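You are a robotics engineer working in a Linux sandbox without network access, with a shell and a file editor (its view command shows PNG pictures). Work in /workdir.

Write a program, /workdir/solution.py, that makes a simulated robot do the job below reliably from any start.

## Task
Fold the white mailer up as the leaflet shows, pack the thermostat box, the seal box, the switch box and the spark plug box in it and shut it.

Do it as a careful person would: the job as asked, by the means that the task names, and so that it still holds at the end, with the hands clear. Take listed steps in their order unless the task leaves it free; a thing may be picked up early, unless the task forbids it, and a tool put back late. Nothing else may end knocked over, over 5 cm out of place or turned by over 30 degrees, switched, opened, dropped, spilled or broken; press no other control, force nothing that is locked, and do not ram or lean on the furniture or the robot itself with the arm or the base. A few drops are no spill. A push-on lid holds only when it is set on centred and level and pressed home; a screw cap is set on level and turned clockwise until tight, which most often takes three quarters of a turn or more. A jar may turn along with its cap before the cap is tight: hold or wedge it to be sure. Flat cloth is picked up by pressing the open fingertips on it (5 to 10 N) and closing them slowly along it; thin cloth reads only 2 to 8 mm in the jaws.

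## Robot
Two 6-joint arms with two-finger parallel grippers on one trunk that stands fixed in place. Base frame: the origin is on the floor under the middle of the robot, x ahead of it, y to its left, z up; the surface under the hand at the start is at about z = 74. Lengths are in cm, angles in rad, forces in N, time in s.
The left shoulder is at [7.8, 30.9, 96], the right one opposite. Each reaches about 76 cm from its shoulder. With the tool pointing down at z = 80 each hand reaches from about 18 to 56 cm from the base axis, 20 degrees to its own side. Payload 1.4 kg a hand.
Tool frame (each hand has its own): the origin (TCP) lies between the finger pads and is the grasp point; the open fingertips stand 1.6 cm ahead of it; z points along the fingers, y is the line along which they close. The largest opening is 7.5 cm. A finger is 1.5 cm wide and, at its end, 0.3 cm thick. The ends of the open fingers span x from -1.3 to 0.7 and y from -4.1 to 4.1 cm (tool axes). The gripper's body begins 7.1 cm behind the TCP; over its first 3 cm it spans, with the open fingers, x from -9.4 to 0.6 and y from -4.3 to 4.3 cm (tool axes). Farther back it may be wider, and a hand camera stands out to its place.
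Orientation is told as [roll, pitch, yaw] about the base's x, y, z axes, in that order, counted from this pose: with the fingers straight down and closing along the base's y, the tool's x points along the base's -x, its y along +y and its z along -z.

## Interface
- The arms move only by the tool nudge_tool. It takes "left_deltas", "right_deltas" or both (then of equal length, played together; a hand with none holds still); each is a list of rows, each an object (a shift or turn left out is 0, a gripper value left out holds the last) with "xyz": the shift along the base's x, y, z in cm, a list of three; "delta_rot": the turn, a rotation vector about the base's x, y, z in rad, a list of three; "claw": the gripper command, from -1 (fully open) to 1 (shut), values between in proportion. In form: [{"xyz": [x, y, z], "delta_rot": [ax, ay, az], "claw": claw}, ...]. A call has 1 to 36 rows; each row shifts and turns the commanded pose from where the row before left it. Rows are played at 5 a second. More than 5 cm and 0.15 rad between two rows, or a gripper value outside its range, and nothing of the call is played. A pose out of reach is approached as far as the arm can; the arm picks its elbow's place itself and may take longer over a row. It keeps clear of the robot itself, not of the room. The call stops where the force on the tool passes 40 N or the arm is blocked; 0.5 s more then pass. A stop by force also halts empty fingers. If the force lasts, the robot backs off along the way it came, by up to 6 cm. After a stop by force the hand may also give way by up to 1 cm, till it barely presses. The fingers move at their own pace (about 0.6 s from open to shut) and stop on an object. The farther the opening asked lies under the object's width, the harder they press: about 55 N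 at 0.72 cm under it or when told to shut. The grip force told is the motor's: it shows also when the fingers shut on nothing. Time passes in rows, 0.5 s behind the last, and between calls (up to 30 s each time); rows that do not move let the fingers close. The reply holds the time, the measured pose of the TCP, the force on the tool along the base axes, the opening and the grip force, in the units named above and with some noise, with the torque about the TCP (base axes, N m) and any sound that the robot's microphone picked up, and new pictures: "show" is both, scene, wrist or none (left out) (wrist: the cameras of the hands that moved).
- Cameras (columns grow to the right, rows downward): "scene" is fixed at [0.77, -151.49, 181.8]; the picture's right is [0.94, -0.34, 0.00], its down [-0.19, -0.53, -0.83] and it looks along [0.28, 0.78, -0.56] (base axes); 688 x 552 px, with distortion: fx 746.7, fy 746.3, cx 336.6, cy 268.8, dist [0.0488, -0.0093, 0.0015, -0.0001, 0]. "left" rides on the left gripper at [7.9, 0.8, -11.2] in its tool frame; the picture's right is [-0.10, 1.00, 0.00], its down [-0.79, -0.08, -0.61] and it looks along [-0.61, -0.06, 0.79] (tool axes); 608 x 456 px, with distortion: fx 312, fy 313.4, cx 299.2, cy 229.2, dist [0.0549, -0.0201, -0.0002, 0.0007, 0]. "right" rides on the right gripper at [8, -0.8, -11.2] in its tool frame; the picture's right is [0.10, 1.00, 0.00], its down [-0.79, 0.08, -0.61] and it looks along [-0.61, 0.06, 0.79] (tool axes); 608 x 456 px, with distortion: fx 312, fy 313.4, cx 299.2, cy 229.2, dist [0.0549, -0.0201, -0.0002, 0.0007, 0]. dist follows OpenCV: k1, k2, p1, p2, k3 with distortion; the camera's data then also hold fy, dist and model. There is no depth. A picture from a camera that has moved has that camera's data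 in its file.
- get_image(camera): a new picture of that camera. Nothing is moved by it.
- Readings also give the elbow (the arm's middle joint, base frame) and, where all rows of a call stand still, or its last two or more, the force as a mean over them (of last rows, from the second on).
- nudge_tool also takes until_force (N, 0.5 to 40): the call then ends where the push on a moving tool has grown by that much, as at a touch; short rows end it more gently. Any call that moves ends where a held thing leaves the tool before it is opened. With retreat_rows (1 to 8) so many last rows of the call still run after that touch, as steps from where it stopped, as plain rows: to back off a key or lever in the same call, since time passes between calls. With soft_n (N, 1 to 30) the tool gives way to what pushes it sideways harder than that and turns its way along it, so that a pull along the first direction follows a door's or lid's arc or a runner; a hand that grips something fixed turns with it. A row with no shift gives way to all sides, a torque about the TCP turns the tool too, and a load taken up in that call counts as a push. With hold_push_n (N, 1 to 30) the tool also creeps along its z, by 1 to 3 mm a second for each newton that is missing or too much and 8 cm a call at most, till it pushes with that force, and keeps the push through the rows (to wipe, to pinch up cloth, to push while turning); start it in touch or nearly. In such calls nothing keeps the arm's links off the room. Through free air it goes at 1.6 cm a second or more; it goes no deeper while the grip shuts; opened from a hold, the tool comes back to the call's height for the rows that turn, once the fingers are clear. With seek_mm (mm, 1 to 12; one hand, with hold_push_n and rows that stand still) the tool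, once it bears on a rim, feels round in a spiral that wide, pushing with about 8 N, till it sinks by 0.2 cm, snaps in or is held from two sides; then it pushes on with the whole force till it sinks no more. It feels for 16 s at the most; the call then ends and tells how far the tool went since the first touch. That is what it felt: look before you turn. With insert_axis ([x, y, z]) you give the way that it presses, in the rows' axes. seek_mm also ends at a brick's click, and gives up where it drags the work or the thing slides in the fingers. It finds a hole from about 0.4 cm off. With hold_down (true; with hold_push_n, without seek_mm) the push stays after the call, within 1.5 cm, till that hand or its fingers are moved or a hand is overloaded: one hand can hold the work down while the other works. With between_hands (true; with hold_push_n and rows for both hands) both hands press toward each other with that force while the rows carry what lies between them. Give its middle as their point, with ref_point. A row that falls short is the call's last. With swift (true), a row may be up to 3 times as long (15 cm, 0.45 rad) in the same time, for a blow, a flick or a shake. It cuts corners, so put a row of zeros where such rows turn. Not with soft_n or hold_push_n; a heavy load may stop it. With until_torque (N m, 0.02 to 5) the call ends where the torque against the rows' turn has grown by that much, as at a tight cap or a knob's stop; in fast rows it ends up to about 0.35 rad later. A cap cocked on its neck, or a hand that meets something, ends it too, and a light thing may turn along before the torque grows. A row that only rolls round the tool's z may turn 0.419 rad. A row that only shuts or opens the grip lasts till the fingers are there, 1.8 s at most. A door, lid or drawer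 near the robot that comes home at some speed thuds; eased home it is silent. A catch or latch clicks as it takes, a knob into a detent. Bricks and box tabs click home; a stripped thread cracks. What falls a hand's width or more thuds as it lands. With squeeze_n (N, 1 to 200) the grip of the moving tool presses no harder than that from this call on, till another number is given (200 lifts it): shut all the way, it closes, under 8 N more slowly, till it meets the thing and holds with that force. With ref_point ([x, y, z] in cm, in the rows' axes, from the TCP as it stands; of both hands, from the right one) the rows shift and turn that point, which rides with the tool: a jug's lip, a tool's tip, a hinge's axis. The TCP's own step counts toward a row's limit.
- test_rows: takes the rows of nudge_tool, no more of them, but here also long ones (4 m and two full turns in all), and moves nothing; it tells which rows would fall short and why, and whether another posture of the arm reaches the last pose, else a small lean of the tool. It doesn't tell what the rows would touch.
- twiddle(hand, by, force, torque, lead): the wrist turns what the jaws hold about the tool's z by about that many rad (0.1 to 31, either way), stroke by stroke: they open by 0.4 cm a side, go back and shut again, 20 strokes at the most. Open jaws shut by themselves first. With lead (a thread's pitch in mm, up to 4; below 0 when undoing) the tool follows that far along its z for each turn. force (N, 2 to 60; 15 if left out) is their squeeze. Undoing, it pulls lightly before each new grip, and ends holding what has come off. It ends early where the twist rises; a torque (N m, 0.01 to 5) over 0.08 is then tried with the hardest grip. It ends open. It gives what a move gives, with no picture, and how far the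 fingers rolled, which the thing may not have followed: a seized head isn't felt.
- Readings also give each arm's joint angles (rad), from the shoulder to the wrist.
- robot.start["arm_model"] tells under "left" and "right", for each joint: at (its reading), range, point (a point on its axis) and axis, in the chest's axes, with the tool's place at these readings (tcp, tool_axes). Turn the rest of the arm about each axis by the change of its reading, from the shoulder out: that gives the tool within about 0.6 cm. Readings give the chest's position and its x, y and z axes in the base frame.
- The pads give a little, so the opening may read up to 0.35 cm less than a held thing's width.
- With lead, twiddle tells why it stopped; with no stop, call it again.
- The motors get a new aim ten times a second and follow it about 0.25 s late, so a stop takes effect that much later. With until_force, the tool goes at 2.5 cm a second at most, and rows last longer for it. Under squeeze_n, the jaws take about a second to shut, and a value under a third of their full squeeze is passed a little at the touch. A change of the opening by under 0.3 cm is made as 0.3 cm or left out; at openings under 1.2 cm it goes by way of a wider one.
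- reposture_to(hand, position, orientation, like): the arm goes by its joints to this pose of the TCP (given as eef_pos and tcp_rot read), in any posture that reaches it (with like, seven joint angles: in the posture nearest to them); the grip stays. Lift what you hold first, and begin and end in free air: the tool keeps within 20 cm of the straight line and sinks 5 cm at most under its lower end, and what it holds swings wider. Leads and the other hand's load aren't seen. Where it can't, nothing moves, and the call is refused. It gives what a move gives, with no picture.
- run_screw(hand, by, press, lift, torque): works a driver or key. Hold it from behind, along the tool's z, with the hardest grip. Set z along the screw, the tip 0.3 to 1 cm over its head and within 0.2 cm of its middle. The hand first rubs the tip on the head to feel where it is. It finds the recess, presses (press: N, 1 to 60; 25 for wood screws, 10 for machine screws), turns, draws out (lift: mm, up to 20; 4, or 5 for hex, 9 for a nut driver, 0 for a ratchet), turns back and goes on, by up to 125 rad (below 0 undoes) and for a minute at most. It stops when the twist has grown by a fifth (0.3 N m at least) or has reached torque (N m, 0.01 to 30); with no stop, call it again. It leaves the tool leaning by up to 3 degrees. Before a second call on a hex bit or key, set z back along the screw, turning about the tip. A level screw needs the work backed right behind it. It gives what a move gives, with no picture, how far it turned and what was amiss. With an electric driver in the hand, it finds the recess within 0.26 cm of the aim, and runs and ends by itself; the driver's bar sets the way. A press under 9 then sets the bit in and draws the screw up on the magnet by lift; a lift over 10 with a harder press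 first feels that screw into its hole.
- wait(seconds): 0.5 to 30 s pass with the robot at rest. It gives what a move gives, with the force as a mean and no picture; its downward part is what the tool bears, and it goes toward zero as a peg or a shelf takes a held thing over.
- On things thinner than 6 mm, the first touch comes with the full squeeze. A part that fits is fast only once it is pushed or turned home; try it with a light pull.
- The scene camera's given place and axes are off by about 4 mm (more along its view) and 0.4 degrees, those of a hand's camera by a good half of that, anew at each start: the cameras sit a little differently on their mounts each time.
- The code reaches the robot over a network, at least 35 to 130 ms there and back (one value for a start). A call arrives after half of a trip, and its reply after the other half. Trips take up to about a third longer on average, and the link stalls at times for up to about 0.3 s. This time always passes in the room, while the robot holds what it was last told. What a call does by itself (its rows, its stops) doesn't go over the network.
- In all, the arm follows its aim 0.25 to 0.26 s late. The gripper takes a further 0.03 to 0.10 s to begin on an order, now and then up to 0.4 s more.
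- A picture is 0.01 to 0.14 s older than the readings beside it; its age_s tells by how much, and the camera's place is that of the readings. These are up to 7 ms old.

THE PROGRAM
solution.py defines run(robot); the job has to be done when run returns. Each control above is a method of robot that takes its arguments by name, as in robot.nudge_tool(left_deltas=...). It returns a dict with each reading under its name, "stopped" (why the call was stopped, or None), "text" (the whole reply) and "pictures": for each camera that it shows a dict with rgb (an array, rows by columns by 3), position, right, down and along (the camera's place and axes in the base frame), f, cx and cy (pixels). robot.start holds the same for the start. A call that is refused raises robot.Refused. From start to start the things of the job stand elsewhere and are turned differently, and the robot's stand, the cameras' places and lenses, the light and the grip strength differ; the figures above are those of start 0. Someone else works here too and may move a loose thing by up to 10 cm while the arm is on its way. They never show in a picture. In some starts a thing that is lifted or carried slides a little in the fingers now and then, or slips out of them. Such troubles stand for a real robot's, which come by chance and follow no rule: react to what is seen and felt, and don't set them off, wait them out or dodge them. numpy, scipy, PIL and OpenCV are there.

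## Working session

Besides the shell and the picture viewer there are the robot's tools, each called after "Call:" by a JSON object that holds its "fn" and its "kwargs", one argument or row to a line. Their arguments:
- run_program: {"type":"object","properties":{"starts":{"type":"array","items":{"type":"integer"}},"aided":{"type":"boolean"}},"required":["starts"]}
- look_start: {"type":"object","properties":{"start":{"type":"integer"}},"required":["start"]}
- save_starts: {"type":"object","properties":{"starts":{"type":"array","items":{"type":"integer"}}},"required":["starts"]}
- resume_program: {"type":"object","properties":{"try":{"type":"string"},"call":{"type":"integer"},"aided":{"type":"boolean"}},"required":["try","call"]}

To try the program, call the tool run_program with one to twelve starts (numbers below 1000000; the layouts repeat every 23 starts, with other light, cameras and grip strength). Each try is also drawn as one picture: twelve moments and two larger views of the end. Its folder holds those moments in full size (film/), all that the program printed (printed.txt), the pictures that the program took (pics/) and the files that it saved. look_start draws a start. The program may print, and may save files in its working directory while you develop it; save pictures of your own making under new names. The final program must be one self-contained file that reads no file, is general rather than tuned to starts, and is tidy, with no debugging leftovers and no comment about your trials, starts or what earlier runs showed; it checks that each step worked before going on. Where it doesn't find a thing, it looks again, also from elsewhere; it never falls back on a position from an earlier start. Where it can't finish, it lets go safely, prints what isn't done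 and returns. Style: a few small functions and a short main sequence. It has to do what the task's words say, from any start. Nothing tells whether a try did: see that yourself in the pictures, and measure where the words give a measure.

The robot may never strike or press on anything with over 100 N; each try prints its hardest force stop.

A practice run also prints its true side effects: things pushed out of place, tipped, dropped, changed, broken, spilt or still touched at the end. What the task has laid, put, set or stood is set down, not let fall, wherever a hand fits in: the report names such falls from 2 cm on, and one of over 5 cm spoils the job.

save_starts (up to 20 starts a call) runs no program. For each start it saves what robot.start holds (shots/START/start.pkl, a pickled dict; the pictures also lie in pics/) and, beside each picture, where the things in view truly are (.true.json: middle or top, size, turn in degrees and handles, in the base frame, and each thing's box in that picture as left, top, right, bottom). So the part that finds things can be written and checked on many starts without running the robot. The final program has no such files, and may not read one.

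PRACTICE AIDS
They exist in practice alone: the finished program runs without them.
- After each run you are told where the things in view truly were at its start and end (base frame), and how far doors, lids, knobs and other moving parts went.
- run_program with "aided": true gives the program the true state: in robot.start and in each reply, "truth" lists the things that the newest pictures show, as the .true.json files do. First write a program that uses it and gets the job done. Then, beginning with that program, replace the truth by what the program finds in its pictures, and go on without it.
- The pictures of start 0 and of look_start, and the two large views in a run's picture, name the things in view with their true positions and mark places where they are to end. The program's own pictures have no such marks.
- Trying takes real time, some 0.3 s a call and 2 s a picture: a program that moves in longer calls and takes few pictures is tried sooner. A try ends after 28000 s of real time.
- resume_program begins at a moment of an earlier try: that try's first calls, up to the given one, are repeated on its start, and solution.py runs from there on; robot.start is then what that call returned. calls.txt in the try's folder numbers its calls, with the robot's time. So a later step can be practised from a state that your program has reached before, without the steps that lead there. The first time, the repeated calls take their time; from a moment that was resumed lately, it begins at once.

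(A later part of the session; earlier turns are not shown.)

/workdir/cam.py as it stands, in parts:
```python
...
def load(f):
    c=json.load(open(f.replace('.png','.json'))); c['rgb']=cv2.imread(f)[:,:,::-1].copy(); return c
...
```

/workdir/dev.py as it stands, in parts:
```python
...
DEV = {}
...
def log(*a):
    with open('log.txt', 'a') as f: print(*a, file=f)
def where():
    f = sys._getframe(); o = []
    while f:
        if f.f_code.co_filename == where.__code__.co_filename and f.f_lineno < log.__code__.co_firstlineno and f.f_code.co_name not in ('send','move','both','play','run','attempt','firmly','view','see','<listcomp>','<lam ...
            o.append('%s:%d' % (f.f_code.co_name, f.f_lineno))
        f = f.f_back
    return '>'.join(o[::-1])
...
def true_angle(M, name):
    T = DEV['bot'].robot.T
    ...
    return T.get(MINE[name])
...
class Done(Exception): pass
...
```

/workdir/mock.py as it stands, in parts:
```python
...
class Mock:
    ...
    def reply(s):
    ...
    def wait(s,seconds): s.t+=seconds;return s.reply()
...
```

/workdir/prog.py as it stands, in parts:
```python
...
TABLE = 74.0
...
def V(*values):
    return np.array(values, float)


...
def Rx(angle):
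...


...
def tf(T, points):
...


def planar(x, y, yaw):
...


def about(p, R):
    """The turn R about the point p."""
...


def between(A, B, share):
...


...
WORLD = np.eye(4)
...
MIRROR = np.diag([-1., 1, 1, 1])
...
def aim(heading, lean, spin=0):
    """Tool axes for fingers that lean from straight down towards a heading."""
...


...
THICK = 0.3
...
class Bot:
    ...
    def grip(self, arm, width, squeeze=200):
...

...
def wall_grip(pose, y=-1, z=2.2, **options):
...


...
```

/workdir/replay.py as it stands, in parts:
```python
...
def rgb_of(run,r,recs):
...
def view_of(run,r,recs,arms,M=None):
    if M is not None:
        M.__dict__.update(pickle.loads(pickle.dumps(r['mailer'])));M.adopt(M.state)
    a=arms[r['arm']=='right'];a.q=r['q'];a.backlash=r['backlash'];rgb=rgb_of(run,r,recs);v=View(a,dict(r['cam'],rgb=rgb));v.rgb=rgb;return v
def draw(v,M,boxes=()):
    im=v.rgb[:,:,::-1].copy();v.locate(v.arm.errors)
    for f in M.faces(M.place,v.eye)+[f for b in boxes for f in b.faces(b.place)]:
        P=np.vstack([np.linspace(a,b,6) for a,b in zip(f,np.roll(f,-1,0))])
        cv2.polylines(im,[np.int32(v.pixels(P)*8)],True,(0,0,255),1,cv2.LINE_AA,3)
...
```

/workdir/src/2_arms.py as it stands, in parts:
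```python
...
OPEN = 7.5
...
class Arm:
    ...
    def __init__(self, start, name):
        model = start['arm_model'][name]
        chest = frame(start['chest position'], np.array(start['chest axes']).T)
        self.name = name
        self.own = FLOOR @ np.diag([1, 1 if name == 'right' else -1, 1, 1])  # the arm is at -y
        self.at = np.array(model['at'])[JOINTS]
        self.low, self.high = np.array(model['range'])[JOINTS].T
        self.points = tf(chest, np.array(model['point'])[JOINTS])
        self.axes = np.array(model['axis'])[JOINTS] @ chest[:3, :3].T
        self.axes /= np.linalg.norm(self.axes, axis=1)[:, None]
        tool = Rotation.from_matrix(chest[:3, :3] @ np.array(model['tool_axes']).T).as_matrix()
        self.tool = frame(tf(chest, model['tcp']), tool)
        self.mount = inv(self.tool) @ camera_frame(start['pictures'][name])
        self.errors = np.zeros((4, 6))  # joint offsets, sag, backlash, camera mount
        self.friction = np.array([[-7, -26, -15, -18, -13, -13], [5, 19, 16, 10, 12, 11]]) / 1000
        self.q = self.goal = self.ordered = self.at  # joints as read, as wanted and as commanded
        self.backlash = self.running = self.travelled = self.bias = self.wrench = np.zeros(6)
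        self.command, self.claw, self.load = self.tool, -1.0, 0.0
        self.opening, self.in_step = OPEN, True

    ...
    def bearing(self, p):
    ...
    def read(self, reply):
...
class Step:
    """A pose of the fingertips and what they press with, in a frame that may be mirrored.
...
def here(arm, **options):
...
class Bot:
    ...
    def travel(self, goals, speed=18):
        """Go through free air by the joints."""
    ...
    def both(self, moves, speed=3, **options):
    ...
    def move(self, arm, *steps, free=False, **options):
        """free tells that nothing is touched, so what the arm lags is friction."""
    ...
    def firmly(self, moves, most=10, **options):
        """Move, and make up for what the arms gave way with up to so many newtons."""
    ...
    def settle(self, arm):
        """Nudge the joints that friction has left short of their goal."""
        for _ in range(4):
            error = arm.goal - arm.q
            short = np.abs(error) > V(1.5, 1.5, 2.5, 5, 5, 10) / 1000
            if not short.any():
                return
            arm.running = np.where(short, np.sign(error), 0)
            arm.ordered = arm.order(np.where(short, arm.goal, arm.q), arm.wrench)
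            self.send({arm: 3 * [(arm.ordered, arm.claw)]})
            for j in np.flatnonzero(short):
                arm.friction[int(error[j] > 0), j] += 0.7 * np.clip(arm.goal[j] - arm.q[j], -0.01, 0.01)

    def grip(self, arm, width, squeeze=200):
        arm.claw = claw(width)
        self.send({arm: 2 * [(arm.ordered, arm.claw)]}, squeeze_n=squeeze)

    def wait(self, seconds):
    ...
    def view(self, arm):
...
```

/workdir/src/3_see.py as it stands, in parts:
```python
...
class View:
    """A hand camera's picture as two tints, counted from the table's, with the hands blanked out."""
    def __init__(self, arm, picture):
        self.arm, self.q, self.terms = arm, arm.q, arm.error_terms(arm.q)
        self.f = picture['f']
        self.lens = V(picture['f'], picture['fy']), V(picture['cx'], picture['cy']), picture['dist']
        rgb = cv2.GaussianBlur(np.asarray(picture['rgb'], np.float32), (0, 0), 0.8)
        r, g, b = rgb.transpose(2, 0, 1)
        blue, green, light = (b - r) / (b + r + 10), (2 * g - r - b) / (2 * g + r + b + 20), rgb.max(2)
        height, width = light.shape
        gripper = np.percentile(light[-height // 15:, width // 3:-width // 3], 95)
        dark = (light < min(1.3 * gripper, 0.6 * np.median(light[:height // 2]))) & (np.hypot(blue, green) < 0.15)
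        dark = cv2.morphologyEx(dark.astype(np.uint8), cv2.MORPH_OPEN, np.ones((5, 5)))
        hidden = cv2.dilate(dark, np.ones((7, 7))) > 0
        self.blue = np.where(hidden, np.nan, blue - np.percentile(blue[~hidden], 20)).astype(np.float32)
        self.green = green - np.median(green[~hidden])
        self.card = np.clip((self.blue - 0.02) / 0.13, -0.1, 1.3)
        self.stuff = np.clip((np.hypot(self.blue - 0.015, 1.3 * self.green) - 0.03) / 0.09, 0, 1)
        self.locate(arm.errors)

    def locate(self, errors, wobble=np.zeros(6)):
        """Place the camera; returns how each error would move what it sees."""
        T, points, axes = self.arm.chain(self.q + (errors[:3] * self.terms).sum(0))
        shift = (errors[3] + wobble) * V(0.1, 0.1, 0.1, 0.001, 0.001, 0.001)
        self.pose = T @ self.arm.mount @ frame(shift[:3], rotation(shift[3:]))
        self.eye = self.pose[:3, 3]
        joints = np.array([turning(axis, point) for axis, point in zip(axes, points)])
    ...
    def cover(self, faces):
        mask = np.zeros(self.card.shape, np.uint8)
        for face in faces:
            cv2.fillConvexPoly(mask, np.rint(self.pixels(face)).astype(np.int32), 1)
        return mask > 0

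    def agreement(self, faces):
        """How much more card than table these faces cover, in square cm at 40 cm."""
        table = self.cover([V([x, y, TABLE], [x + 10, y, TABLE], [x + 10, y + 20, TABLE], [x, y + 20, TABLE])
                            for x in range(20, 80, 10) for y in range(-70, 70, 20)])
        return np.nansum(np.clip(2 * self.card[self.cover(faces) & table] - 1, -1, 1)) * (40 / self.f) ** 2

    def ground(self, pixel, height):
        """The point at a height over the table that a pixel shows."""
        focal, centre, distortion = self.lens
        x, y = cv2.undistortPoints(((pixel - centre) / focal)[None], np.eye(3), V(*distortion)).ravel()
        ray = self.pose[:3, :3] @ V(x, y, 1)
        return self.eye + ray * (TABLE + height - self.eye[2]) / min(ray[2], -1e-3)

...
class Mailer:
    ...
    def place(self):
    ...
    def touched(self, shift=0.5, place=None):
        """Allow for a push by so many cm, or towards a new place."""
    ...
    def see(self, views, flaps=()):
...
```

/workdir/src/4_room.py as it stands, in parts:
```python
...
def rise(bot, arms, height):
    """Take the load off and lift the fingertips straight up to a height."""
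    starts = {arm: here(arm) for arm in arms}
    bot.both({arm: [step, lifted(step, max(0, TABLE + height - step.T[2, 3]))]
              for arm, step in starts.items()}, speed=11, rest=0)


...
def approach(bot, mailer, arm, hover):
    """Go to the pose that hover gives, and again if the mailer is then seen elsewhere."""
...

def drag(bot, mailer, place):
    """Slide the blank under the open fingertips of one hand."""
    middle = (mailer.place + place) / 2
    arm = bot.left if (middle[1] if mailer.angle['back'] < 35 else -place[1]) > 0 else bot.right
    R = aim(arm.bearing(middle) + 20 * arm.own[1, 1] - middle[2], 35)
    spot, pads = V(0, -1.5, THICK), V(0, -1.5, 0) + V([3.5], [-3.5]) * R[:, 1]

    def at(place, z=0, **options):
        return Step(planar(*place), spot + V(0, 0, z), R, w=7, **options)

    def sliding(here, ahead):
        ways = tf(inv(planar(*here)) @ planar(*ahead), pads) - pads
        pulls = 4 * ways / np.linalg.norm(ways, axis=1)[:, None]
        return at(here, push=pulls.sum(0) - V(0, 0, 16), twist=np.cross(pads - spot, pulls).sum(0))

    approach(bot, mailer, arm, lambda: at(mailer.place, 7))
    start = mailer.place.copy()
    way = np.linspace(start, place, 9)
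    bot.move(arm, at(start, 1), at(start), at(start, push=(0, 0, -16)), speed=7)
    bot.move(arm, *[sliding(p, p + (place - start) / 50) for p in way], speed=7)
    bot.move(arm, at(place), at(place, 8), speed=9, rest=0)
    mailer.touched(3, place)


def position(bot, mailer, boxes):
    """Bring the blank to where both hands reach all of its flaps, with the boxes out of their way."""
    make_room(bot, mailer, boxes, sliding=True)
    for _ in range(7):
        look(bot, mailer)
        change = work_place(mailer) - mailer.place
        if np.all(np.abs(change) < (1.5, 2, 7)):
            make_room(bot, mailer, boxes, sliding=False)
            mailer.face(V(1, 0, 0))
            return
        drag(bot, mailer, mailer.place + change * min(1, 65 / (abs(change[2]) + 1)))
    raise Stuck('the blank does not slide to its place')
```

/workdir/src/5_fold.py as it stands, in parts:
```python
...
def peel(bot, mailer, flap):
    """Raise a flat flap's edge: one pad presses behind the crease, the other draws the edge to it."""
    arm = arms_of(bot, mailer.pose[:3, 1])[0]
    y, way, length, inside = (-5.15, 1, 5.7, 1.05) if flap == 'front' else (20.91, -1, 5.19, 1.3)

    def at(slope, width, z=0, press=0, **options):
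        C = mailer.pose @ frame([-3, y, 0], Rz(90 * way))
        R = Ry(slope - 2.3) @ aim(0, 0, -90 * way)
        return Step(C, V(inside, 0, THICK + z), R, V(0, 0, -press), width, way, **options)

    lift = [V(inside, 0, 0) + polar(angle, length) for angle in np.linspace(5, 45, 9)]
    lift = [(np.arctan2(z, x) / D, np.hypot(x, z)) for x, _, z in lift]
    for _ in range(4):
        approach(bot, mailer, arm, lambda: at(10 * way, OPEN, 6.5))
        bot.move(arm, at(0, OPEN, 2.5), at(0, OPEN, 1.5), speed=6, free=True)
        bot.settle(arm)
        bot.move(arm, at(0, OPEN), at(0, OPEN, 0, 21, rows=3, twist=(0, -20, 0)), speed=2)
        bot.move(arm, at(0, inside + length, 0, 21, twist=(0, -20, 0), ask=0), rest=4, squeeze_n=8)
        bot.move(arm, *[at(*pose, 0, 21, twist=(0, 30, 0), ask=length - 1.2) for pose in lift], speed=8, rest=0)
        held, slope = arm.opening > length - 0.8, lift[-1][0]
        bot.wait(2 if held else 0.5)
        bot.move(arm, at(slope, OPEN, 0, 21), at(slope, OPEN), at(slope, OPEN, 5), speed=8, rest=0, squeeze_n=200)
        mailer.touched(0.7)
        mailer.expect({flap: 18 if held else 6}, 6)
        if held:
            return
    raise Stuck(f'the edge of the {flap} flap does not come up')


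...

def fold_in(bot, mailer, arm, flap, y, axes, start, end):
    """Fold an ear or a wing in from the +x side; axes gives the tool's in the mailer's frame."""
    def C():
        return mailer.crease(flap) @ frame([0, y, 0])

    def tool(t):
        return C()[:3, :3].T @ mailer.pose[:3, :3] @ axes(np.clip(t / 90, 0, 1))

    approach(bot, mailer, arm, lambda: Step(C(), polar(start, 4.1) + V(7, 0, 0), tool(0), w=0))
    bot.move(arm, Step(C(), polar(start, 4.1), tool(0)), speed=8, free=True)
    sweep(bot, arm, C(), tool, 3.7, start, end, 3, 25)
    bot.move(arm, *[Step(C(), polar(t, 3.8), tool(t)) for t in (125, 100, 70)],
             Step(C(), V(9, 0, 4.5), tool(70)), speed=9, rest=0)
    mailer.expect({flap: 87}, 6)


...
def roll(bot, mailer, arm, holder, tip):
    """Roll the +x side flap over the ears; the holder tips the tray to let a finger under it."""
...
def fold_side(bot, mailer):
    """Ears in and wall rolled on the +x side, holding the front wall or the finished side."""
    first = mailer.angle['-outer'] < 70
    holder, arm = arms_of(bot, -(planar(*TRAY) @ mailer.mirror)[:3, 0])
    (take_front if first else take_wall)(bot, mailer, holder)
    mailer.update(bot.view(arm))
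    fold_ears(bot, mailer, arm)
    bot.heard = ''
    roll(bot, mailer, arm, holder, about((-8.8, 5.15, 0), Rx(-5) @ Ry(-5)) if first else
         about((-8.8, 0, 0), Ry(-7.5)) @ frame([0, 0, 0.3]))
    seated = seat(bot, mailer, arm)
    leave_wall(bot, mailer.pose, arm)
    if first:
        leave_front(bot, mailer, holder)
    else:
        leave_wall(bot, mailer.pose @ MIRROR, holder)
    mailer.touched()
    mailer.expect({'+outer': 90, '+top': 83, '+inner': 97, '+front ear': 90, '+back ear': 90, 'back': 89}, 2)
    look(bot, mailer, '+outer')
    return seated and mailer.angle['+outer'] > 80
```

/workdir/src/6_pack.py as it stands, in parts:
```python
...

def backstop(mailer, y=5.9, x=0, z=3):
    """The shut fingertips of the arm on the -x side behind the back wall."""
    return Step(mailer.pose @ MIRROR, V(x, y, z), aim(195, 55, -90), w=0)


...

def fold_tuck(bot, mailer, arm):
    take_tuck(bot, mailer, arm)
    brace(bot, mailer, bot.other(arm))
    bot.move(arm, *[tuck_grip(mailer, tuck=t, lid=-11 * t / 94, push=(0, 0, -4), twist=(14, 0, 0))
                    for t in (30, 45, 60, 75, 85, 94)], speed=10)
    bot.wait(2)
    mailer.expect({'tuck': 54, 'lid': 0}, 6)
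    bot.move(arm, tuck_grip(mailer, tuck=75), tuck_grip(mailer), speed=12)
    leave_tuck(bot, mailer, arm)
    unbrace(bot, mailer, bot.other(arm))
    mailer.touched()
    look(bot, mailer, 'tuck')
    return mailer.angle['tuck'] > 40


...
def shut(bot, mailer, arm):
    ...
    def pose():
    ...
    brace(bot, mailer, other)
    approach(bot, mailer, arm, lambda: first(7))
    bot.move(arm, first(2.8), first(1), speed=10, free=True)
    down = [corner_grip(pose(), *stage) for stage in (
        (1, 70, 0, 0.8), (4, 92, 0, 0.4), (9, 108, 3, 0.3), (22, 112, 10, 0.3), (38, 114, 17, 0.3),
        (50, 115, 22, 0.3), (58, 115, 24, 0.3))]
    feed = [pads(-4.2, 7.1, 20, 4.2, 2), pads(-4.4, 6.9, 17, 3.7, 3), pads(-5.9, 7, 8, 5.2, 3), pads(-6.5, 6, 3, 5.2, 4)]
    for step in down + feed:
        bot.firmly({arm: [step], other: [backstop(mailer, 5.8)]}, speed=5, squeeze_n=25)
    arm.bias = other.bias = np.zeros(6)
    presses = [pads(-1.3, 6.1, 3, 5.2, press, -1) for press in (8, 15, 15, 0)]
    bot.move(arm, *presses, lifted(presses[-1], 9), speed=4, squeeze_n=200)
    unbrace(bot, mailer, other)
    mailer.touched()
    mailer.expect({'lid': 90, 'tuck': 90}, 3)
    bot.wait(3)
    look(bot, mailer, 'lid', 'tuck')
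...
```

```bash
cd /workdir && python3 - <<'E'
p='src/3_see.py';s=open(p).read()
a=s.index("        self.blue = np.where(hidden");b=s.index("        self.card = np.clip")
s=s[:a]+'''        self.locate(arm.errors)
        if arm.table_tint is None:
            table = self.on_table(hidden.shape) & ~hidden
            table &= blue < np.percentile(blue[table], 15) + 0.03
            arm.table_tint = np.median(blue[table]), np.median(green[table])
        self.blue = np.where(hidden, np.nan, blue - arm.table_tint[0]).astype(np.float32)
        self.green = green - arm.table_tint[1]
'''+s[b:]
s=s.replace("""        self.stuff = np.clip((np.hypot(self.blue - 0.015, 1.3 * self.green) - 0.03) / 0.09, 0, 1)
        self.locate(arm.errors)
""","""        self.stuff = np.clip((np.hypot(self.blue - 0.01, 1.3 * self.green) - 0.03) / 0.09, 0, 1)
""")
s=s.replace("""        height, width = light.shape
""","""        height, width = self.shape = light.shape
""").replace("self.on_table(hidden.shape)","self.table(35, 65, 50)").replace("mask = np.zeros(self.card.shape, np.uint8)","mask = np.zeros(self.shape, np.uint8)")
a=s.index("    def agreement(");b=s.index("    def ground(")
s=s[:a]+'''    def table(self, near, far, side):
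        return self.cover([V([x, y, TABLE], [x + 10, y, TABLE], [x + 10, y + 20, TABLE], [x, y + 20, TABLE])
                           for x in range(near, far, 10) for y in range(-side, side, 20)])

    def agreement(self, faces):
        """How much more card than table these faces cover, in square cm at 40 cm."""
        card = self.card[self.cover(faces) & self.table(20, 80, 70)]
        return np.nansum(np.clip(2 * card - 1, -1, 1)) * (40 / self.f) ** 2

'''+s[b:]
open(p,'w').write(s)
p='src/2_arms.py';s=open(p).read()
s=s.replace("self.opening, self.in_step = OPEN, True","self.opening, self.in_step, self.table_tint = OPEN, True, None")
open(p,'w').write(s)
p='src/4_room.py';s=open(p).read()
a=s.index('def drag(');b=s.index('def position(')
s=s[:a]+'''def drag(bot, mailer, place):
    """Slide the flat blank under the shut fingertips of both hands."""
    start, end = planar(*mailer.place), planar(*place)
    across = between(start, end, 0.5)[1, :3]
    spots = {arm: way * min(12.5, 9.3 / max(-way[1], 0.01)) + V(0, 0, THICK)
             for arm, way in zip(bot.arms, (across, -across))}

    def at(arm, share, z=0, press=0, pull=0):
        p, ahead = (tf(between(start, end, s), spots[arm]) for s in (share, share + 0.01))
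        lean = np.clip((np.linalg.norm((p - arm.points[0])[:2]) - 36) * 1.3, 5, 42)
        push = pull * (ahead - p) / np.linalg.norm(ahead - p) - V(0, 0, press)
        return Step(WORLD, p + V(0, 0, z), aim(arm.bearing(p), lean, -arm.bearing(p)), push, w=0)

    bot.travel({arm: at(arm, 0, 7) for arm in spots})
    mailer.see([bot.view(arm) for arm in spots])
    if np.linalg.norm(start[:2, 3] - mailer.place[:2]) < 2:
        bot.both({arm: [at(arm, 0, 1), at(arm, 0), at(arm, 0, 0, 13)] for arm in spots}, speed=7, rest=0)
        for shares in (np.linspace(0, 0.9, 10), [1], [1]):
            bot.firmly({arm: [at(arm, share, 0, 13, 7) for share in shares] for arm in spots}, most=6, speed=7)
        rise(bot, bot.arms, 8)
        mailer.touched(3, place)


'''+s[b:]
s=s.replace("change * min(1, 65 / (abs(change[2]) + 1))","change * min(1.05, 55 / (abs(change[2]) + 1))")
s=s.replace("""    starts = {arm: here(arm) for arm in arms}
""","""    starts = {arm: here(arm) for arm in arms}
    for arm in arms:
        arm.bias = np.zeros(6)
""")
open(p,'w').write(s)
p='src/5_fold.py';s=open(p).read()
s=s.replace("""    for _ in range(4):
        approach(bot, mailer, arm, lambda: at(10 * way""","""    for squeeze in (15, 12, 18, 15):
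        approach(bot, mailer, arm, lambda: at(10 * way""").replace("squeeze_n=8)\n        bot.move(arm, *[at(*pose","squeeze_n=squeeze)\n        bot.move(arm, *[at(*pose")
s=s.replace("0, 21,","0, 23,").replace("0, 21)","0, 23)")
open(p,'w').write(s)
p='replay.py';s=open(p).read()
s=s.replace("rgb=rgb_of(run,r,recs);v=View","rgb=rgb_of(run,r,recs)\n    if a.table_tint is None:\n        a.table_tint=next((x['arms'][r['arm']=='right'].get('table_tint') for x in [pickle.load(open(sorted(glob.glob(run+'/ck*.pkl'))[-1],'rb'))]))\n        if a.table_tint is None: r0=next(x for x in recs if x['arm']==r['arm']);a.q=r0['q'];View(a,dict(r0['cam'],rgb=rgb_of(run,r0,recs)));a.q=r['q']\n    v=View")
open(p,'w').write(s)
E
./build; grep -n "squeeze" src/5_fold.py | head -4; for r in 043 044 045; do echo == $r; grep -E "^[0-9 ]*.*(pinch|press |close |down |top )" runs/${r}_start9/log.txt | cut -c1-230 | head -14; done
```

```text
20:    for squeeze in (15, 12, 18, 15):
25:        bot.move(arm, at(0, inside + length, 0, 23, twist=(0, -20, 0), ask=0), rest=4, squeeze_n=squeeze)
29:        bot.move(arm, at(slope, OPEN, 0, 23), at(slope, OPEN), at(slope, OPEN, 5), speed=8, rest=0, squeeze_n=200)
143:    bot.grip(arm, 0, squeeze=40)
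== 043
press tip [ 8.55 -1.35  1.28] err [ 0.03 -0.32 -0.95] F [-1.4  0.6 10.9] op 0.95 t=324 [40.5, -0.1, 74.2] yaw -90.0 tilt 0 B=88 F=89 Lfe=-6 Rbe=89 Rfe=90 Ri=99 Ro=90 Rt=82 Rw=1
== 044
press tip [ 8.53 -1.26  1.49] err [-0.   -0.24 -0.74] F [-0.2  0.9 13. ] op 0.94 t=326 [40.5, -0.1, 74.2] yaw -90.0 tilt 0 B=88 F=89 Lbe=-28 Lfe=-6 Rbe=89 Rfe=90 Ri=99 Ro=90 Rt=82 Rw=1
== 045
press tip [ 8.49 -1.22  1.48] err [-0.02 -0.19 -0.75] F [-0.4  0.9 12.5] op 0.94 t=326 [40.5, -0.1, 74.2] yaw -90.0 tilt 0 B=88 F=89 Lfe=-6 Rbe=89 Rfe=90 Ri=98 Ro=90 Rt=82 Rw=1
down           t=386 [44.8, -3.6, 74.2] yaw -97.0 tilt 0 F=89 Lbe=-28 Lw=54 Rbe=89 Rfe=90 Ri=94 Ro=90 Rt=86
top 3.38 tip [-1.76  4.    8.45] err [-1.22  3.73  3.13] F [ 3.36 -4.64  1.2 ] op 3.38 t=392 [44.9, -3.6, 74.2] yaw -98.0 tilt 0 F=90 Lbe=-28 Lid=-4 Lw=140 Rbe=89 Rfe=89 Ri=94 Ro=90 Rt=87 Rw=1
down 3.38 tip [-2.8   5.31  6.31] err [-1.45  5.31  5.21] F [ 6.   -5.27  1.5 ] op 3.38 t=394 [45.0, -3.6, 74.2] yaw -98.0 tilt 0 B=87 F=90 Lbe=-28 Lid=-7 Lw=163 Rbe=89 Rfe=90 Ri=93 Ro=90 Rt=87
close 0.72 tip [-3.01  5.43  6.04] err [-2.71  5.44  5.03] F [-1.16  2.06  0.3 ] op 0.72 t=395 [45.0, -3.6, 74.2] yaw -98.0 tilt 0 B=87 F=90 Lbe=-28 Lid=-6 Lw=160 Rbe=89 Rfe=89 Ri=93 Ro=90 Rt=87
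pinch 0.00 tip [-3.13  5.45  5.98] err [-2.82  5.46  4.96] F [-0.9   2.53  0.3 ] op 0.00 t=396 [45.0, -3.6, 74.2] yaw -98.0 tilt 0 B=87 F=90 Lbe=-28 Lid=-6 Lw=160 Rbe=89 Rfe=89 Ri=93 Ro=90 Rt=87
press tip [6.68 1.13 4.02] err [-1.64  2.16  1.79] F [0.11 1.7  3.1 ] op 0.00 t=403 [45.0, -3.7, 74.1] yaw -98.0 tilt 0 B=87 Lbe=-28 Lfe=-6 Lw=149 Rbe=89 Rfe=89 Ri=92 Ro=90 Rt=88
press tip [7.7  0.97 4.21] err [-0.52  2.03  1.96] F [0.58 1.44 3.1 ] op 0.00 t=410 [45.1, -3.7, 74.1] yaw -98.0 tilt 0 F=90 Lbe=-28 Lfe=-6 Lw=148 Rbe=89 Rfe=89 Ri=92 Ro=90 Rt=89
press tip [7.73 0.91 4.26] err [-0.57  1.93  1.98] F [0.61 0.83 5.  ] op 0.00 t=417 [45.1, -3.7, 74.1] yaw -98.0 tilt 0 F=90 Lbe=-28 Lfe=-6 Lw=148 Rbe=89 Rfe=89 Ri=91 Ro=90 Rt=90
```

```bash
cd /workdir && cat > x1.py <<'E'

def angs(tag, arm):
    T = DEV['bot'].robot.T; s = 'L' if true_angle(DEV['mailer'], '+outer') == T['Lo'] else 'R'
    o, t, i = T[s + 'o'], T[s + 't'], T[s + 'i']
    x = 5.81 * np.cos(o * D) + .68 * np.cos((o + t) * D) + 5.63 * np.cos((o + t + i) * D); z = 5.81 * np.sin(o * D) + .68 * np.sin((o + t) * D) + 5.63 * np.sin((o + t + i) * D)
    log('   ', tag, 'o%.1f t%.1f i%.1f foot x%.2f z%.2f grip %.1f op %.2f ears %.0f %.0f' % (o, t, i, x, z, DEV['bot'].reply[arm.name + '_grip_force'], arm.opening, T[s + 'fe'], T[s + 'be']), DEV['bot'].heard)
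def seat(bot, mailer, arm):
    angs('start', arm)
    for squeeze, press, wig in ((8, 14, 0), (14, 24, 0), (14, 24, 1), (22, 26, 1), (5, 10, 0), (30, 26, 1)):
        bot.grip(arm, 1.5)
        bot.move(arm, wall_grip(mailer.pose, z=2.6), rest=0)
        bot.grip(arm, 0, squeeze=squeeze)
        bot.wait(0.5); angs('grip %d' % squeeze, arm)
        bot.move(arm, wall_grip(mailer.pose, push=(0, 0, -press), rows=4)); angs('press %d' % press, arm)
        if wig and 'click' not in bot.heard:
            bot.move(arm, *[wall_grip(mailer.pose @ about((8.5, -1, 3), Rx(a)), push=(0, 0, -press), rows=2) for a in (-10, 8, 0)]); angs('wiggle', arm)
        bot.move(arm, wall_grip(mailer.pose, z=1.8), rest=0)
        if 'click' in bot.heard:
            return True
    raise Done()
E
STOP='second side' CK=runs/052_start14/ck04.pkl EXTRA=x1.py ./build dev
```

```text
call 267
```

Call:
{"fn": "resume_program", "kwargs": {
  "try": "052_start14",
  "call": 267,
  "aided": true
}}

```text
start 14: the program ran to its end; ended at 563 s after 82 calls; force stops 0; side effects: parcel front is still touched; parcel left side is still touched; parcel left inner is still touched; picture: runs/053_start14/film.png
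truly, at the start (base frame, cm): white mailer middle [49.8, 8.1, 74.1], turned 179.0 degrees; thermostat box middle [64.9, 26.3, 75.3], turned -122.0 degrees; white mailer inside top [49.8, 7.7, 74.3], turned 179.0 degrees; seal box middle [46.7, 40.5, 74.9], turned 47.0 degrees; switch box middle [53.3, -39.1, 75.3], turned -143.0 degrees; spark plug box middle [57.4, -27.2, 75.1], turned -175.0 degrees; white mailer right inner wall middle [31.6, 8.6, 74.1], turned to -0.0 degrees (shut 90.0, open 0.0); white mailer right wall top middle [34.8, 8.5, 74.1], turned to -0.0 degrees (shut 90.0, open 0.0); white mailer right front ear middle [39.2, 16.3, 74.1], turned to -0.0 degrees (shut 90.0, open 0.0); white mailer right outer wall middle [38.0, 8.4, 74.1], turned to -0.0 degrees (shut 90.0, open 0.0); white mailer right back ear middle [38.8, 0.5, 74.1], turned to 0.0 degrees (shut 90.0, open 0.0); white mailer front wall middle [50.0, 16.1, 74.1], turned to 0.0 degrees (shut 90.0, open 0.0); white mailer right lid wing middle [39.6, -7.6, 74.1], turned to 0.0 degrees (shut 90.0, open 0.0); white mailer back wall middle [49.6, 0.0, 74.1], turned to -0.0 degrees (shut 90.0, open 0.0); white mailer lid middle [49.4, -7.8, 74.1], turned to -0.0 degrees (shut 90.0, open 0.0); white mailer left front ear middle [60.7, 15.8, 74.1], turned to -0.0 degrees (shut 90.0, open 0.0)
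truly, at the end (base frame, cm): white mailer middle [40.7, -0.4, 74.1], turned -90.0 degrees; thermostat box middle [64.9, 26.3, 75.3], turned -122.0 degrees; white mailer inside top [41.1, -0.4, 74.3], turned -90.0 degrees; seal box middle [46.7, 40.5, 74.9], turned 47.0 degrees; switch box middle [52.5, -47.1, 75.3], turned 160.0 degrees; spark plug box middle [57.4, -27.2, 75.1], turned -175.0 degrees; white mailer left inner wall middle [40.7, 7.8, 77.5], turned to 118.6 degrees (shut 90.0, open 0.0); white mailer left front ear middle [37.8, 8.1, 76.9], turned to 89.9 degrees (shut 90.0, open 0.0); white mailer left outer wall middle [40.7, 8.4, 77.1], turned to 90.4 degrees (shut 90.0, open 0.0); white mailer left wall top middle [40.7, 8.0, 80.1], turned to 61.0 degrees (shut 90.0, open 0.0); white mailer front wall middle [35.5, -0.4, 77.0], turned to 89.7 degrees (shut 90.0, open 0.0); white mailer left back ear middle [44.1, 8.0, 77.2], turned to 89.9 degrees (shut 90.0, open 0.0); white mailer right front ear middle [35.2, -11.1, 76.9], turned to -6.0 degrees (shut 90.0, open 0.0); white mailer right outer wall middle [40.6, -12.2, 74.2], turned to 0.8 degrees (shut 90.0, open 0.0); white mailer back wall middle [46.3, -0.5, 77.0], turned to 81.0 degrees (shut 90.0, open 0.0); white mailer left lid wing middle [47.8, 9.3, 84.8], turned to 1.1 degrees (shut 90.0, open 0.0)
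truly, parts that move: white mailer right inner wall turns from 90 (shut) to 0 (open) degrees: -0 at the start, -0 to -0 on the way, 0 at the end; white mailer right wall top turns from 90 (shut) to 0 (open) degrees: -0 at the start, -0 to 0.5 on the way, 0.5 at the end; white mailer right front ear turns from 90 (shut) to 0 (open) degrees: -0 at the start, -19.3 to -0 on the way, -6 at the end; white mailer right outer wall turns from 90 (shut) to 0 (open) degrees: -0 at the start, -0.4 to 1.8 on the way, 0.8 at the end; white mailer right back ear turns from 90 (shut) to 0 (open) degrees: 0 at the start, -62.2 to 0 on the way, -30.3 at the end; white mailer front wall turns from 90 (shut) to 0 (open) degrees: 0 at the start, 0 to 143.4 on the way, 89.7 at the end; white mailer right lid wing turns from 90 (shut) to 0 (open) degrees: 0 at the start, 0 to 0 on the way, 0 at the end; white mailer back wall turns from 90 (shut) to 0 (open) degrees: -0 at the start, -0 to 156.1 on the way, 81 at the end
```

```bash
cd /workdir && sed -n '/start o/,$p' runs/053_start14/log.txt | grep -A1 -E '^    |^[0-9]+ t.*o0\.[89]' | grep -E '^    |F\(.* [12][0-9]\)' | sed -E 's/ t[0-9]+ [a-z_:>0-9]+ / /' | cut -c1-120; ls runs/053_start14/film runs/053_start14/pics | tail -22 | tr '\n' ' '
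```

```text
    start o90.2 t64.4 i115.5 foot x-0.62 z0.47 grip 36.2 op 0.85 ears 90 90 
    grip 8 o90.4 t60.5 i119.1 foot x-0.63 z0.51 grip 8.5 op 0.88 ears 90 90 
315 L(8.2 -1.4 1.3)e(-0.2 -0.4 -0.9)F(-2 1 12)o0.92 |  
    press 14 o90.4 t61.0 i118.6 foot x-0.64 z0.51 grip 10.2 op 0.92 ears 90 90 
    grip 14 o90.5 t58.4 i121.0 foot x-0.64 z0.53 grip 28.1 op 0.85 ears 90 90 
321 L(8.7 -1.6 1.8)e(0.2 -0.6 -0.4)F(-0 -2 26)o0.85 |  
    press 24 o90.4 t59.7 i119.8 foot x-0.64 z0.52 grip 28.8 op 0.85 ears 90 90 
322 L(8.1 -0.8 2.7)e(-0.4 0.2 0.9)F(1 -4 12)o0.85 |  
    grip 14 o90.5 t58.7 i120.8 foot x-0.63 z0.53 grip 23.4 op 0.85 ears 90 90 
327 L(8.6 -1.5 1.7)e(0.1 -0.5 -0.5)F(2 -2 28)o0.87 |  
    press 24 o90.4 t60.3 i119.3 foot x-0.63 z0.51 grip 25.0 op 0.87 ears 90 90 
328 L(8.6 -1.1 1.5)e(0.1 -0.1 -0.7)F(0 -0 22)o0.86 | Lt=62 Li=118 
    wiggle o90.4 t61.7 i117.9 foot x-0.64 z0.50 grip 24.6 op 0.86 ears 90 90 
    grip 22 o90.4 t58.7 i120.8 foot x-0.63 z0.53 grip 37.0 op 0.83 ears 90 90 
334 L(8.7 -1.7 1.7)e(0.2 -0.7 -0.5)F(-1 -1 29)o0.85 |  
    press 26 o90.4 t59.4 i120.1 foot x-0.64 z0.52 grip 37.1 op 0.85 ears 90 90 
335 L(8.6 -1.6 1.3)e(0.2 -0.6 -0.9)F(-0 -4 24)o0.85 | Lt=61 
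    wiggle o90.4 t61.0 i118.6 foot x-0.64 z0.51 grip 37.0 op 0.85 ears 90 90 
    grip 5 o90.4 t59.1 i120.4 foot x-0.64 z0.52 grip 18.1 op 0.86 ears 90 90 
341 L(8.3 -1.3 2.4)e(-0.2 -0.3 0.2)F(1 -1 15)o0.86 |  
    press 10 o90.4 t59.9 i119.6 foot x-0.64 z0.52 grip 18.2 op 0.86 ears 90 90 
    grip 30 o90.5 t58.1 i121.3 foot x-0.64 z0.53 grip 39.1 op 0.82 ears 90 90 
347 L(8.7 -1.7 1.6)e(0.2 -0.7 -0.6)F(0 -1 28)o0.82 |  
    press 26 o90.4 t59.0 i120.5 foot x-0.64 z0.53 grip 39.5 op 0.82 ears 90 90 
348 L(8.8 -1.6 1.2)e(0.3 -0.6 -1.0)F(1 -3 23)o0.85 | Lt=61 Li=118 
    wiggle o90.4 t61.2 i118.4 foot x-0.64 z0.50 grip 32.2 op 0.85 ears 90 90 
04_111s.png 05_143s.png 06_184s.png 07_230s.png 08_289s.png 09_376s.png 10_466s.png 11_563s.png  runs/053_start14/pics: 308_right.json 308_right.png 310_right.json 310_right.png 316_left.json 316_left.png 319_left.json 319_left.png 331_left.json 331_left.png 345_left.json 345_left.png 
```

```bash
cd /workdir && python3 - <<'E'
p='src/6_pack.py';s=open(p).read()
a=s.index('def backstop(');b=s.index('def fold_tuck(')
s=s[:a]+s[b:]
s=s.replace("backstop(mailer, 5.8)","backstop(mailer, other, 5.8)")
open(p,'w').write(s)
p='src/5_fold.py';s=open(p).read()
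s=s.replace('def fold_in(','''def backstop(mailer, arm, y=5.9, x=0, z=3):
    """The shut fingertips behind the back wall, coming from this arm's side."""
    side = WORLD if mailer.pose[:3, 0] @ arm.own[:3, 1] < 0 else MIRROR
    return Step(mailer.pose @ side, V(x, y, z), aim(195, 55, -90), w=0)


def brace(bot, mailer, arm, x=0, y=5.9):
    bot.travel({arm: backstop(mailer, arm, 6.8, 16, 6)})
    bot.move(arm, backstop(mailer, arm, 7, 9), backstop(mailer, arm, 7, x + 1), backstop(mailer, arm, y, x), speed=10)


def unbrace(bot, mailer, arm):
    bot.move(arm, backstop(mailer, arm, 7, 6), backstop(mailer, arm, 6.8, 15, 7), speed=10, rest=0)


def fold_in(''')
s=s.replace("""    bot.heard = ''
    roll(""","""    if first:
        brace(bot, mailer, arm, 5, 5)
        unbrace(bot, mailer, arm)
    bot.heard = ''
    roll(""")
open(p,'w').write(s)
E
./build && EVERY=2 python3 mock.py 0,14 2>&1 | cut -c1-220 | grep -v park; STOP='' CK=runs/052_start14/ck04.pkl EXTRA=x1.py ./build dev
```

```text
   [fold_side:1272, brace:1189] {r +wing: (0.0, f3+1)}
start 0 time 681 calls 309 pics 110 place [ 40.5   0.  -90. ]
   [fold_side:1272, brace:1189] {l +wing: (0.0, f3-1)}
start 14 time 699 calls 319 pics 115 place [ 40.5   0.  -90. ]
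call 267
```

Call:
{"fn": "resume_program", "kwargs": {
  "try": "052_start14",
  "call": 267,
  "aided": true
}}

```text
start 14: the program ran to its end; ended at 967 s after 361 calls; force stops 0; side effects: none; picture: runs/054_start14/film.png
truly, at the start (base frame, cm): white mailer middle [49.8, 8.1, 74.1], turned 179.0 degrees; thermostat box middle [64.9, 26.3, 75.3], turned -122.0 degrees; white mailer inside top [49.8, 7.7, 74.3], turned 179.0 degrees; seal box middle [46.7, 40.5, 74.9], turned 47.0 degrees; switch box middle [53.3, -39.1, 75.3], turned -143.0 degrees; spark plug box middle [57.4, -27.2, 75.1], turned -175.0 degrees; white mailer right inner wall middle [31.6, 8.6, 74.1], turned to -0.0 degrees (shut 90.0, open 0.0); white mailer right wall top middle [34.8, 8.5, 74.1], turned to -0.0 degrees (shut 90.0, open 0.0); white mailer right front ear middle [39.2, 16.3, 74.1], turned to -0.0 degrees (shut 90.0, open 0.0); white mailer right outer wall middle [38.0, 8.4, 74.1], turned to -0.0 degrees (shut 90.0, open 0.0); white mailer right back ear middle [38.8, 0.5, 74.1], turned to 0.0 degrees (shut 90.0, open 0.0); white mailer front wall middle [50.0, 16.1, 74.1], turned to 0.0 degrees (shut 90.0, open 0.0); white mailer right lid wing middle [39.6, -7.6, 74.1], turned to 0.0 degrees (shut 90.0, open 0.0); white mailer back wall middle [49.6, 0.0, 74.1], turned to -0.0 degrees (shut 90.0, open 0.0); white mailer lid middle [49.4, -7.8, 74.1], turned to -0.0 degrees (shut 90.0, open 0.0); white mailer left front ear middle [60.7, 15.8, 74.1], turned to -0.0 degrees (shut 90.0, open 0.0)
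truly, at the end (base frame, cm): white mailer middle [40.6, -0.4, 74.1], turned -92.0 degrees; thermostat box middle [41.5, 2.5, 75.6], turned 178.0 degrees; white mailer inside top [41.0, -0.4, 74.3], turned -92.0 degrees; seal box middle [41.5, 3.9, 77.8], turned -3.0 degrees; switch box middle [41.5, -3.5, 75.6], turned 178.0 degrees; spark plug box middle [41.2, -3.6, 78.0], turned -92.0 degrees; white mailer right lid wing middle [45.7, -10.4, 85.0], turned to 0.9 degrees (shut 90.0, open 0.0); white mailer left lid wing middle [46.5, 9.2, 85.0], turned to 0.4 degrees (shut 90.0, open 0.0); white mailer right wall top middle [40.3, -8.9, 80.0], turned to 79.7 degrees (shut 90.0, open 0.0); white mailer tuck flap middle [46.0, -0.6, 92.4], turned to 15.7 degrees (shut 90.0, open 0.0); white mailer left wall top middle [40.9, 8.1, 80.0], turned to 82.8 degrees (shut 90.0, open 0.0); white mailer right outer wall middle [40.3, -9.3, 77.1], turned to 89.6 degrees (shut 90.0, open 0.0); white mailer right inner wall middle [40.3, -8.6, 77.3], turned to 99.5 degrees (shut 90.0, open 0.0); white mailer left outer wall middle [41.0, 8.4, 77.1], turned to 89.6 degrees (shut 90.0, open 0.0); white mailer left inner wall middle [40.9, 7.7, 77.2], turned to 96.5 degrees (shut 90.0, open 0.0); white mailer lid middle [46.1, -0.6, 84.9], turned to -3.9 degrees (shut 90.0, open 0.0)
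truly, parts that move: white mailer right inner wall turns from 90 (shut) to 0 (open) degrees: -0 at the start, -0 to 110.3 on the way, 99.5 at the end; white mailer right wall top turns from 90 (shut) to 0 (open) degrees: -0 at the start, -0 to 98.3 on the way, 79.7 at the end; white mailer right front ear turns from 90 (shut) to 0 (open) degrees: -0 at the start, -6 to 154.2 on the way, 89.4 at the end; white mailer right outer wall turns from 90 (shut) to 0 (open) degrees: -0 at the start, -0.4 to 90.4 on the way, 89.6 at the end; white mailer right back ear turns from 90 (shut) to 0 (open) degrees: 0 at the start, -32 to 148.7 on the way, 89.5 at the end; white mailer front wall turns from 90 (shut) to 0 (open) degrees: 0 at the start, 0 to 89.9 on the way, 89.4 at the end; white mailer right lid wing turns from 90 (shut) to 0 (open) degrees: 0 at the start, -4.3 to 0.9 on the way, 0.9 at the end; white mailer back wall turns from 90 (shut) to 0 (open) degrees: -0 at the start, -0 to 94.2 on the way, 89.9 at the end
Stopped: the mailer is not where it was. Not done: fold the left wing, fold the right wing, fold the tuck flap, shut the lid
```

```bash
cd /workdir && grep -E '^    ' runs/054_start14/log.txt | cut -c1-120; ./L 054 14 'brace' '^## 7' | grep -E 'see|brace|take_wall|roll:12[0-9][0-9] ' | cut -c1-170; ./L 054 14 '^## 7' '^## 11' | grep -E 'see .* (NO|[a-z] [0-9-]+/)|release|pick.*ok|^##|NO' | cut -c1-170;  ./L 054 14 '^## 11' 'STUCK'
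```

```text
    start o90.0 t69.8 i110.3 foot x-0.63 z0.41 grip 36.1 op 0.86 ears 90 90 
    grip 8 o90.0 t69.7 i110.3 foot x-0.64 z0.42 grip 8.0 op 0.92 ears 90 90 
    press 14 o89.6 t82.1 i98.3 foot x-0.63 z0.28 grip 10.9 op 0.96 ears 90 90 heard: click
    start o90.0 t69.8 i110.3 foot x-0.63 z0.41 grip 33.6 op 0.86 ears 90 90 
    grip 8 o89.8 t73.7 i106.5 foot x-0.63 z0.37 grip 27.8 op 0.88 ears 90 90 
    press 14 o89.9 t73.8 i106.4 foot x-0.63 z0.37 grip 27.8 op 0.88 ears 90 90 
    grip 14 o89.8 t76.4 i103.9 foot x-0.63 z0.34 grip 33.1 op 0.88 ears 90 90 
    press 24 o90.0 t76.9 i103.4 foot x-0.63 z0.33 grip 33.6 op 0.88 ears 90 90 
    grip 14 o90.0 t77.6 i102.7 foot x-0.63 z0.33 grip 33.4 op 0.88 ears 90 90 
    press 24 o90.0 t80.0 i100.4 foot x-0.63 z0.30 grip 33.8 op 0.88 ears 90 90 heard: click
302 brace:1189>travel L(16.0 6.8 5.8)e(0.0 -0.0 -0.2)F(-1 -6 1)o0.00
303 brace:1190 L(4.8 5.5 2.7)e(-0.2 0.5 -0.3)F(2 7 -1)o0.00 | B=93 
304 unbrace:1194 L(15.0 6.8 6.1)e(-0.0 -0.0 -0.9)F(0 -2 -0)o0.00
306   see l roll:1234>approach 0.88 ok err(0.30 0.18 0.6) sd 0.17 
307 roll:1237 R(-4.4 -5.0 4.2)e(-0.1 0.2 -0.3)F(-2 -2 -1)o0.26 | M(40.7 -0.7 -91 z1.0 t5) Ro=3 
308 roll:1238 L(19.4 -1.5 0.5)e(-0.1 -0.5 -0.4)F(2 2 -3)o0.00
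309 roll:1239 L(19.5 -1.1 2.3)e(0.1 -0.1 -0.3)F(2 2 -3)o0.00 R(-4.3 -5.6 2.8)e(-0.3 -0.0 -0.3)F(-2 1 19)o0.26 | M(40.7 -0.7 -91 z0.2 t0) Lo=11 Lt=6 Li=5 
310 roll:1240 L(9.7 -0.9 7.7)e(-0.7 -0.3 0.4)F(-0 2 -1)o3.35 | B=90 Lbe=90 Lo=90 
311 roll:1242 L(8.0 -1.0 5.2)e(-0.3 -0.2 -0.2)F(1 -3 5)o3.37 | Lt=99 Li=10 
312 roll:1244 L(6.8 -0.8 1.5)e(-0.6 0.2 0.2)F(1 -1 2)o3.37 | Li=55 
313 roll:1246 L(8.1 -0.6 1.5)e(-0.3 0.4 0.2)F(-1 2 -1)o0.90 | Lt=70 Li=110 
328   see l look:802 0.83 ok err(0.33 0.15 0.1) sd 0.34 
329   see r look:802 0.86 ok err(0.23 0.20 0.4) sd 0.17 
330 take_wall:1167>approach>travel L(-13.1 -4.1 12.3)e(0.3 -0.1 0.3)F(2 3 1)o3.39
331   see l take_wall:1167>approach 0.49/0.32 ok err(0.26 -0.01 0.2) sd 0.17 lid -9/-3
332 take_wall:1168 L(-8.3 -1.4 1.9)e(0.2 -0.4 -0.3)F(1 -0 2)o3.39
333 take_wall:1169>grip L(-8.4 -1.3 1.9)e(0.1 -0.3 -0.3)F(0 -1 2)o0.88 | M(40.6 -1.0 -91 z0.2 t0) 
334 take_wall:1172 L(-8.4 -1.5 1.7)e(0.1 -0.5 -0.5)F(-1 -6 17)o0.88
335   see r fold_side:1269 0.81 ok err(0.20 0.05 -0.1) sd 0.18 
337   see r fold_ears:1217>fold_in:1205>approach 0.85 ok err(0.17 0.02 -1.0) sd 0.18 
349   see r fold_ears:1217>fold_in:1205>approach 0.65 ok err(0.11 -0.02 -0.8) sd 0.19 +front ear 87/154
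362   see r roll:1234>approach 0.78 ok err(0.09 0.01 -0.2) sd 0.17 
363 roll:1237 L(-9.3 -1.1 2.4)e(-0.1 -0.1 -0.1)F(3 3 -3)o0.88 | M(41.0 -0.5 -91 z1.5 t6) 
364 roll:1238 R(19.3 -1.1 0.7)e(-0.2 -0.1 -0.2)F(1 3 -3)o0.00
365 roll:1239 L(-8.7 -1.6 1.7)e(0.1 -0.6 -0.6)F(-2 -1 18)o0.88 R(19.4 -1.2 2.5)e(-0.0 -0.2 -0.2)F(1 3 -3)o0.00 | M(40.9 -0.9 -91 z0.2 t1) Ro=12 Rt=6 Ri=5 
366 roll:1240 R(9.9 -0.8 7.9)e(-0.5 -0.2 0.6)F(1 3 -0)o3.43 | Ro=90 
367 roll:1242 R(8.3 -0.9 5.3)e(0.0 -0.1 -0.1)F(2 -2 4)o3.45 | Rbe=89 Ro=87 Rt=96 Ri=10 
368 roll:1244 R(7.2 -0.5 1.9)e(-0.3 0.5 0.6)F(4 -1 2)o3.17 | Ri=54 
369 roll:1246 R(8.3 -0.4 1.9)e(-0.1 0.6 0.6)F(-2 2 -0)o0.94 | Ro=90 Rt=70 Ri=110 
396   see l look:802 0.76 ok err(0.21 0.02 1.1) sd 0.35 
397   see r look:802 0.84 ok err(0.40 0.12 -0.3) sd 0.17 
## 7 pack the thermostat box (call 397)
403   box thermo find:842 NO err(0.18 0.28 0)
414   box thermo pick:876 ok err(0.40 -0.19 0)
420 release:889>grip L(-48.0 -5.5 0.6)e(-0.4 -0.1 -0.2)F(-0 -0 2)o7.50
429   box thermo pick:876 ok err(0.38 0.27 89)
437   box thermo pick:876 ok err(0.54 0.44 89)
445   box thermo pick:876 ok err(0.35 0.23 89)
447 back_off:1433>release:889>grip L(-48.2 -5.6 9.4)e(-0.5 0.1 0.4)F(-0 4 0)o7.50
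450 back_off:1433>release:889>grip R(21.2 -2.8 23.1)e(-0.3 0.1 0.2)F(0 -4 -2)o0.00
461   box thermo pick:876 ok err(0.61 0.40 89)
469   box thermo pick:876 ok err(0.34 0.32 89)
477   box thermo pick:876 ok err(0.40 0.31 89)
485   box thermo pick:876 ok err(0.26 0.33 -1)
491   see l pack:1321 0.19/0.47 NO err(0.19 0.18 -0.1) sd 0.22 
498 release:889>grip L(3.1 0.5 1.1)e(-0.2 -0.0 -0.1)F(-0 -2 2)o6.21 | M(40.7 -0.4 -93 z0.1 t0) 
## 8 pack the switch box (call 502)
510   box switch pick:876 ok err(0.05 0.34 -2)
522 release:889>grip R(2.9 0.7 1.4)e(0.0 0.3 0.3)F(-1 1 0)o4.22
## 9 pack the seal box (call 526)
534   box seal b pick:876 ok err(0.24 0.11 1)
540   see l pack:1321 0.19/0.41 NO err(0.41 0.19 -0.6) sd 0.22 
546 release:889>grip L(4.2 0.7 3.9)e(-0.1 0.2 0.2)F(-0 0 2)o5.02
## 10 pack the spark plug box (call 550)
556   box spark  find:842 NO err(0.34 0.37 1)
567   box spark  pick:876 ok err(0.17 0.20 -1)
576 release:889>grip R(2.8 0.5 4.3)e(0.5 -0.0 0.4)F(0 0 1)o3.34 | spark(41.6 -3.5 -93 z4.1 t1) 
## 11 fold the left wing (call 580)
## 11 fold the left wing (call 580)
581 take_tuck:1342>approach>travel R(2.3 5.3 24.9)e(-0.2 0.4 0.2)F(4 -4 -3)o5.01
582   see r take_tuck:1342>approach 0.80 ok err(0.27 0.17 -0.1) sd 0.19 lid -7/-3 -wing 6/0
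583 take_tuck:1343 R(2.4 5.5 16.9)e(-0.1 0.2 -0.5)F(-1 2 1)o5.01
584 take_tuck:1344>grip R(2.3 5.7 17.0)e(-0.2 0.3 -0.5)F(-1 1 3)o0.23
585 take_tuck:1347 R(2.4 5.7 16.9)e(-0.1 0.3 -0.5)F(0 2 10)o0.23
586 fold_in:1205>approach>travel L(18.7 6.8 10.7)e(0.2 -0.0 -0.2)F(-1 -1 1)o0.00
587   see l fold_in:1205>approach 0.24/0.13 NO err(0.17 0.17 -0.1) sd 0.49 +wing 6/0
STUCK fold_in:1205>approach the mailer is not where it was
```

```bash
cd /workdir && CARD=card python3 replay.py 054_start14 491,540,587
```

```text
(no output)
```

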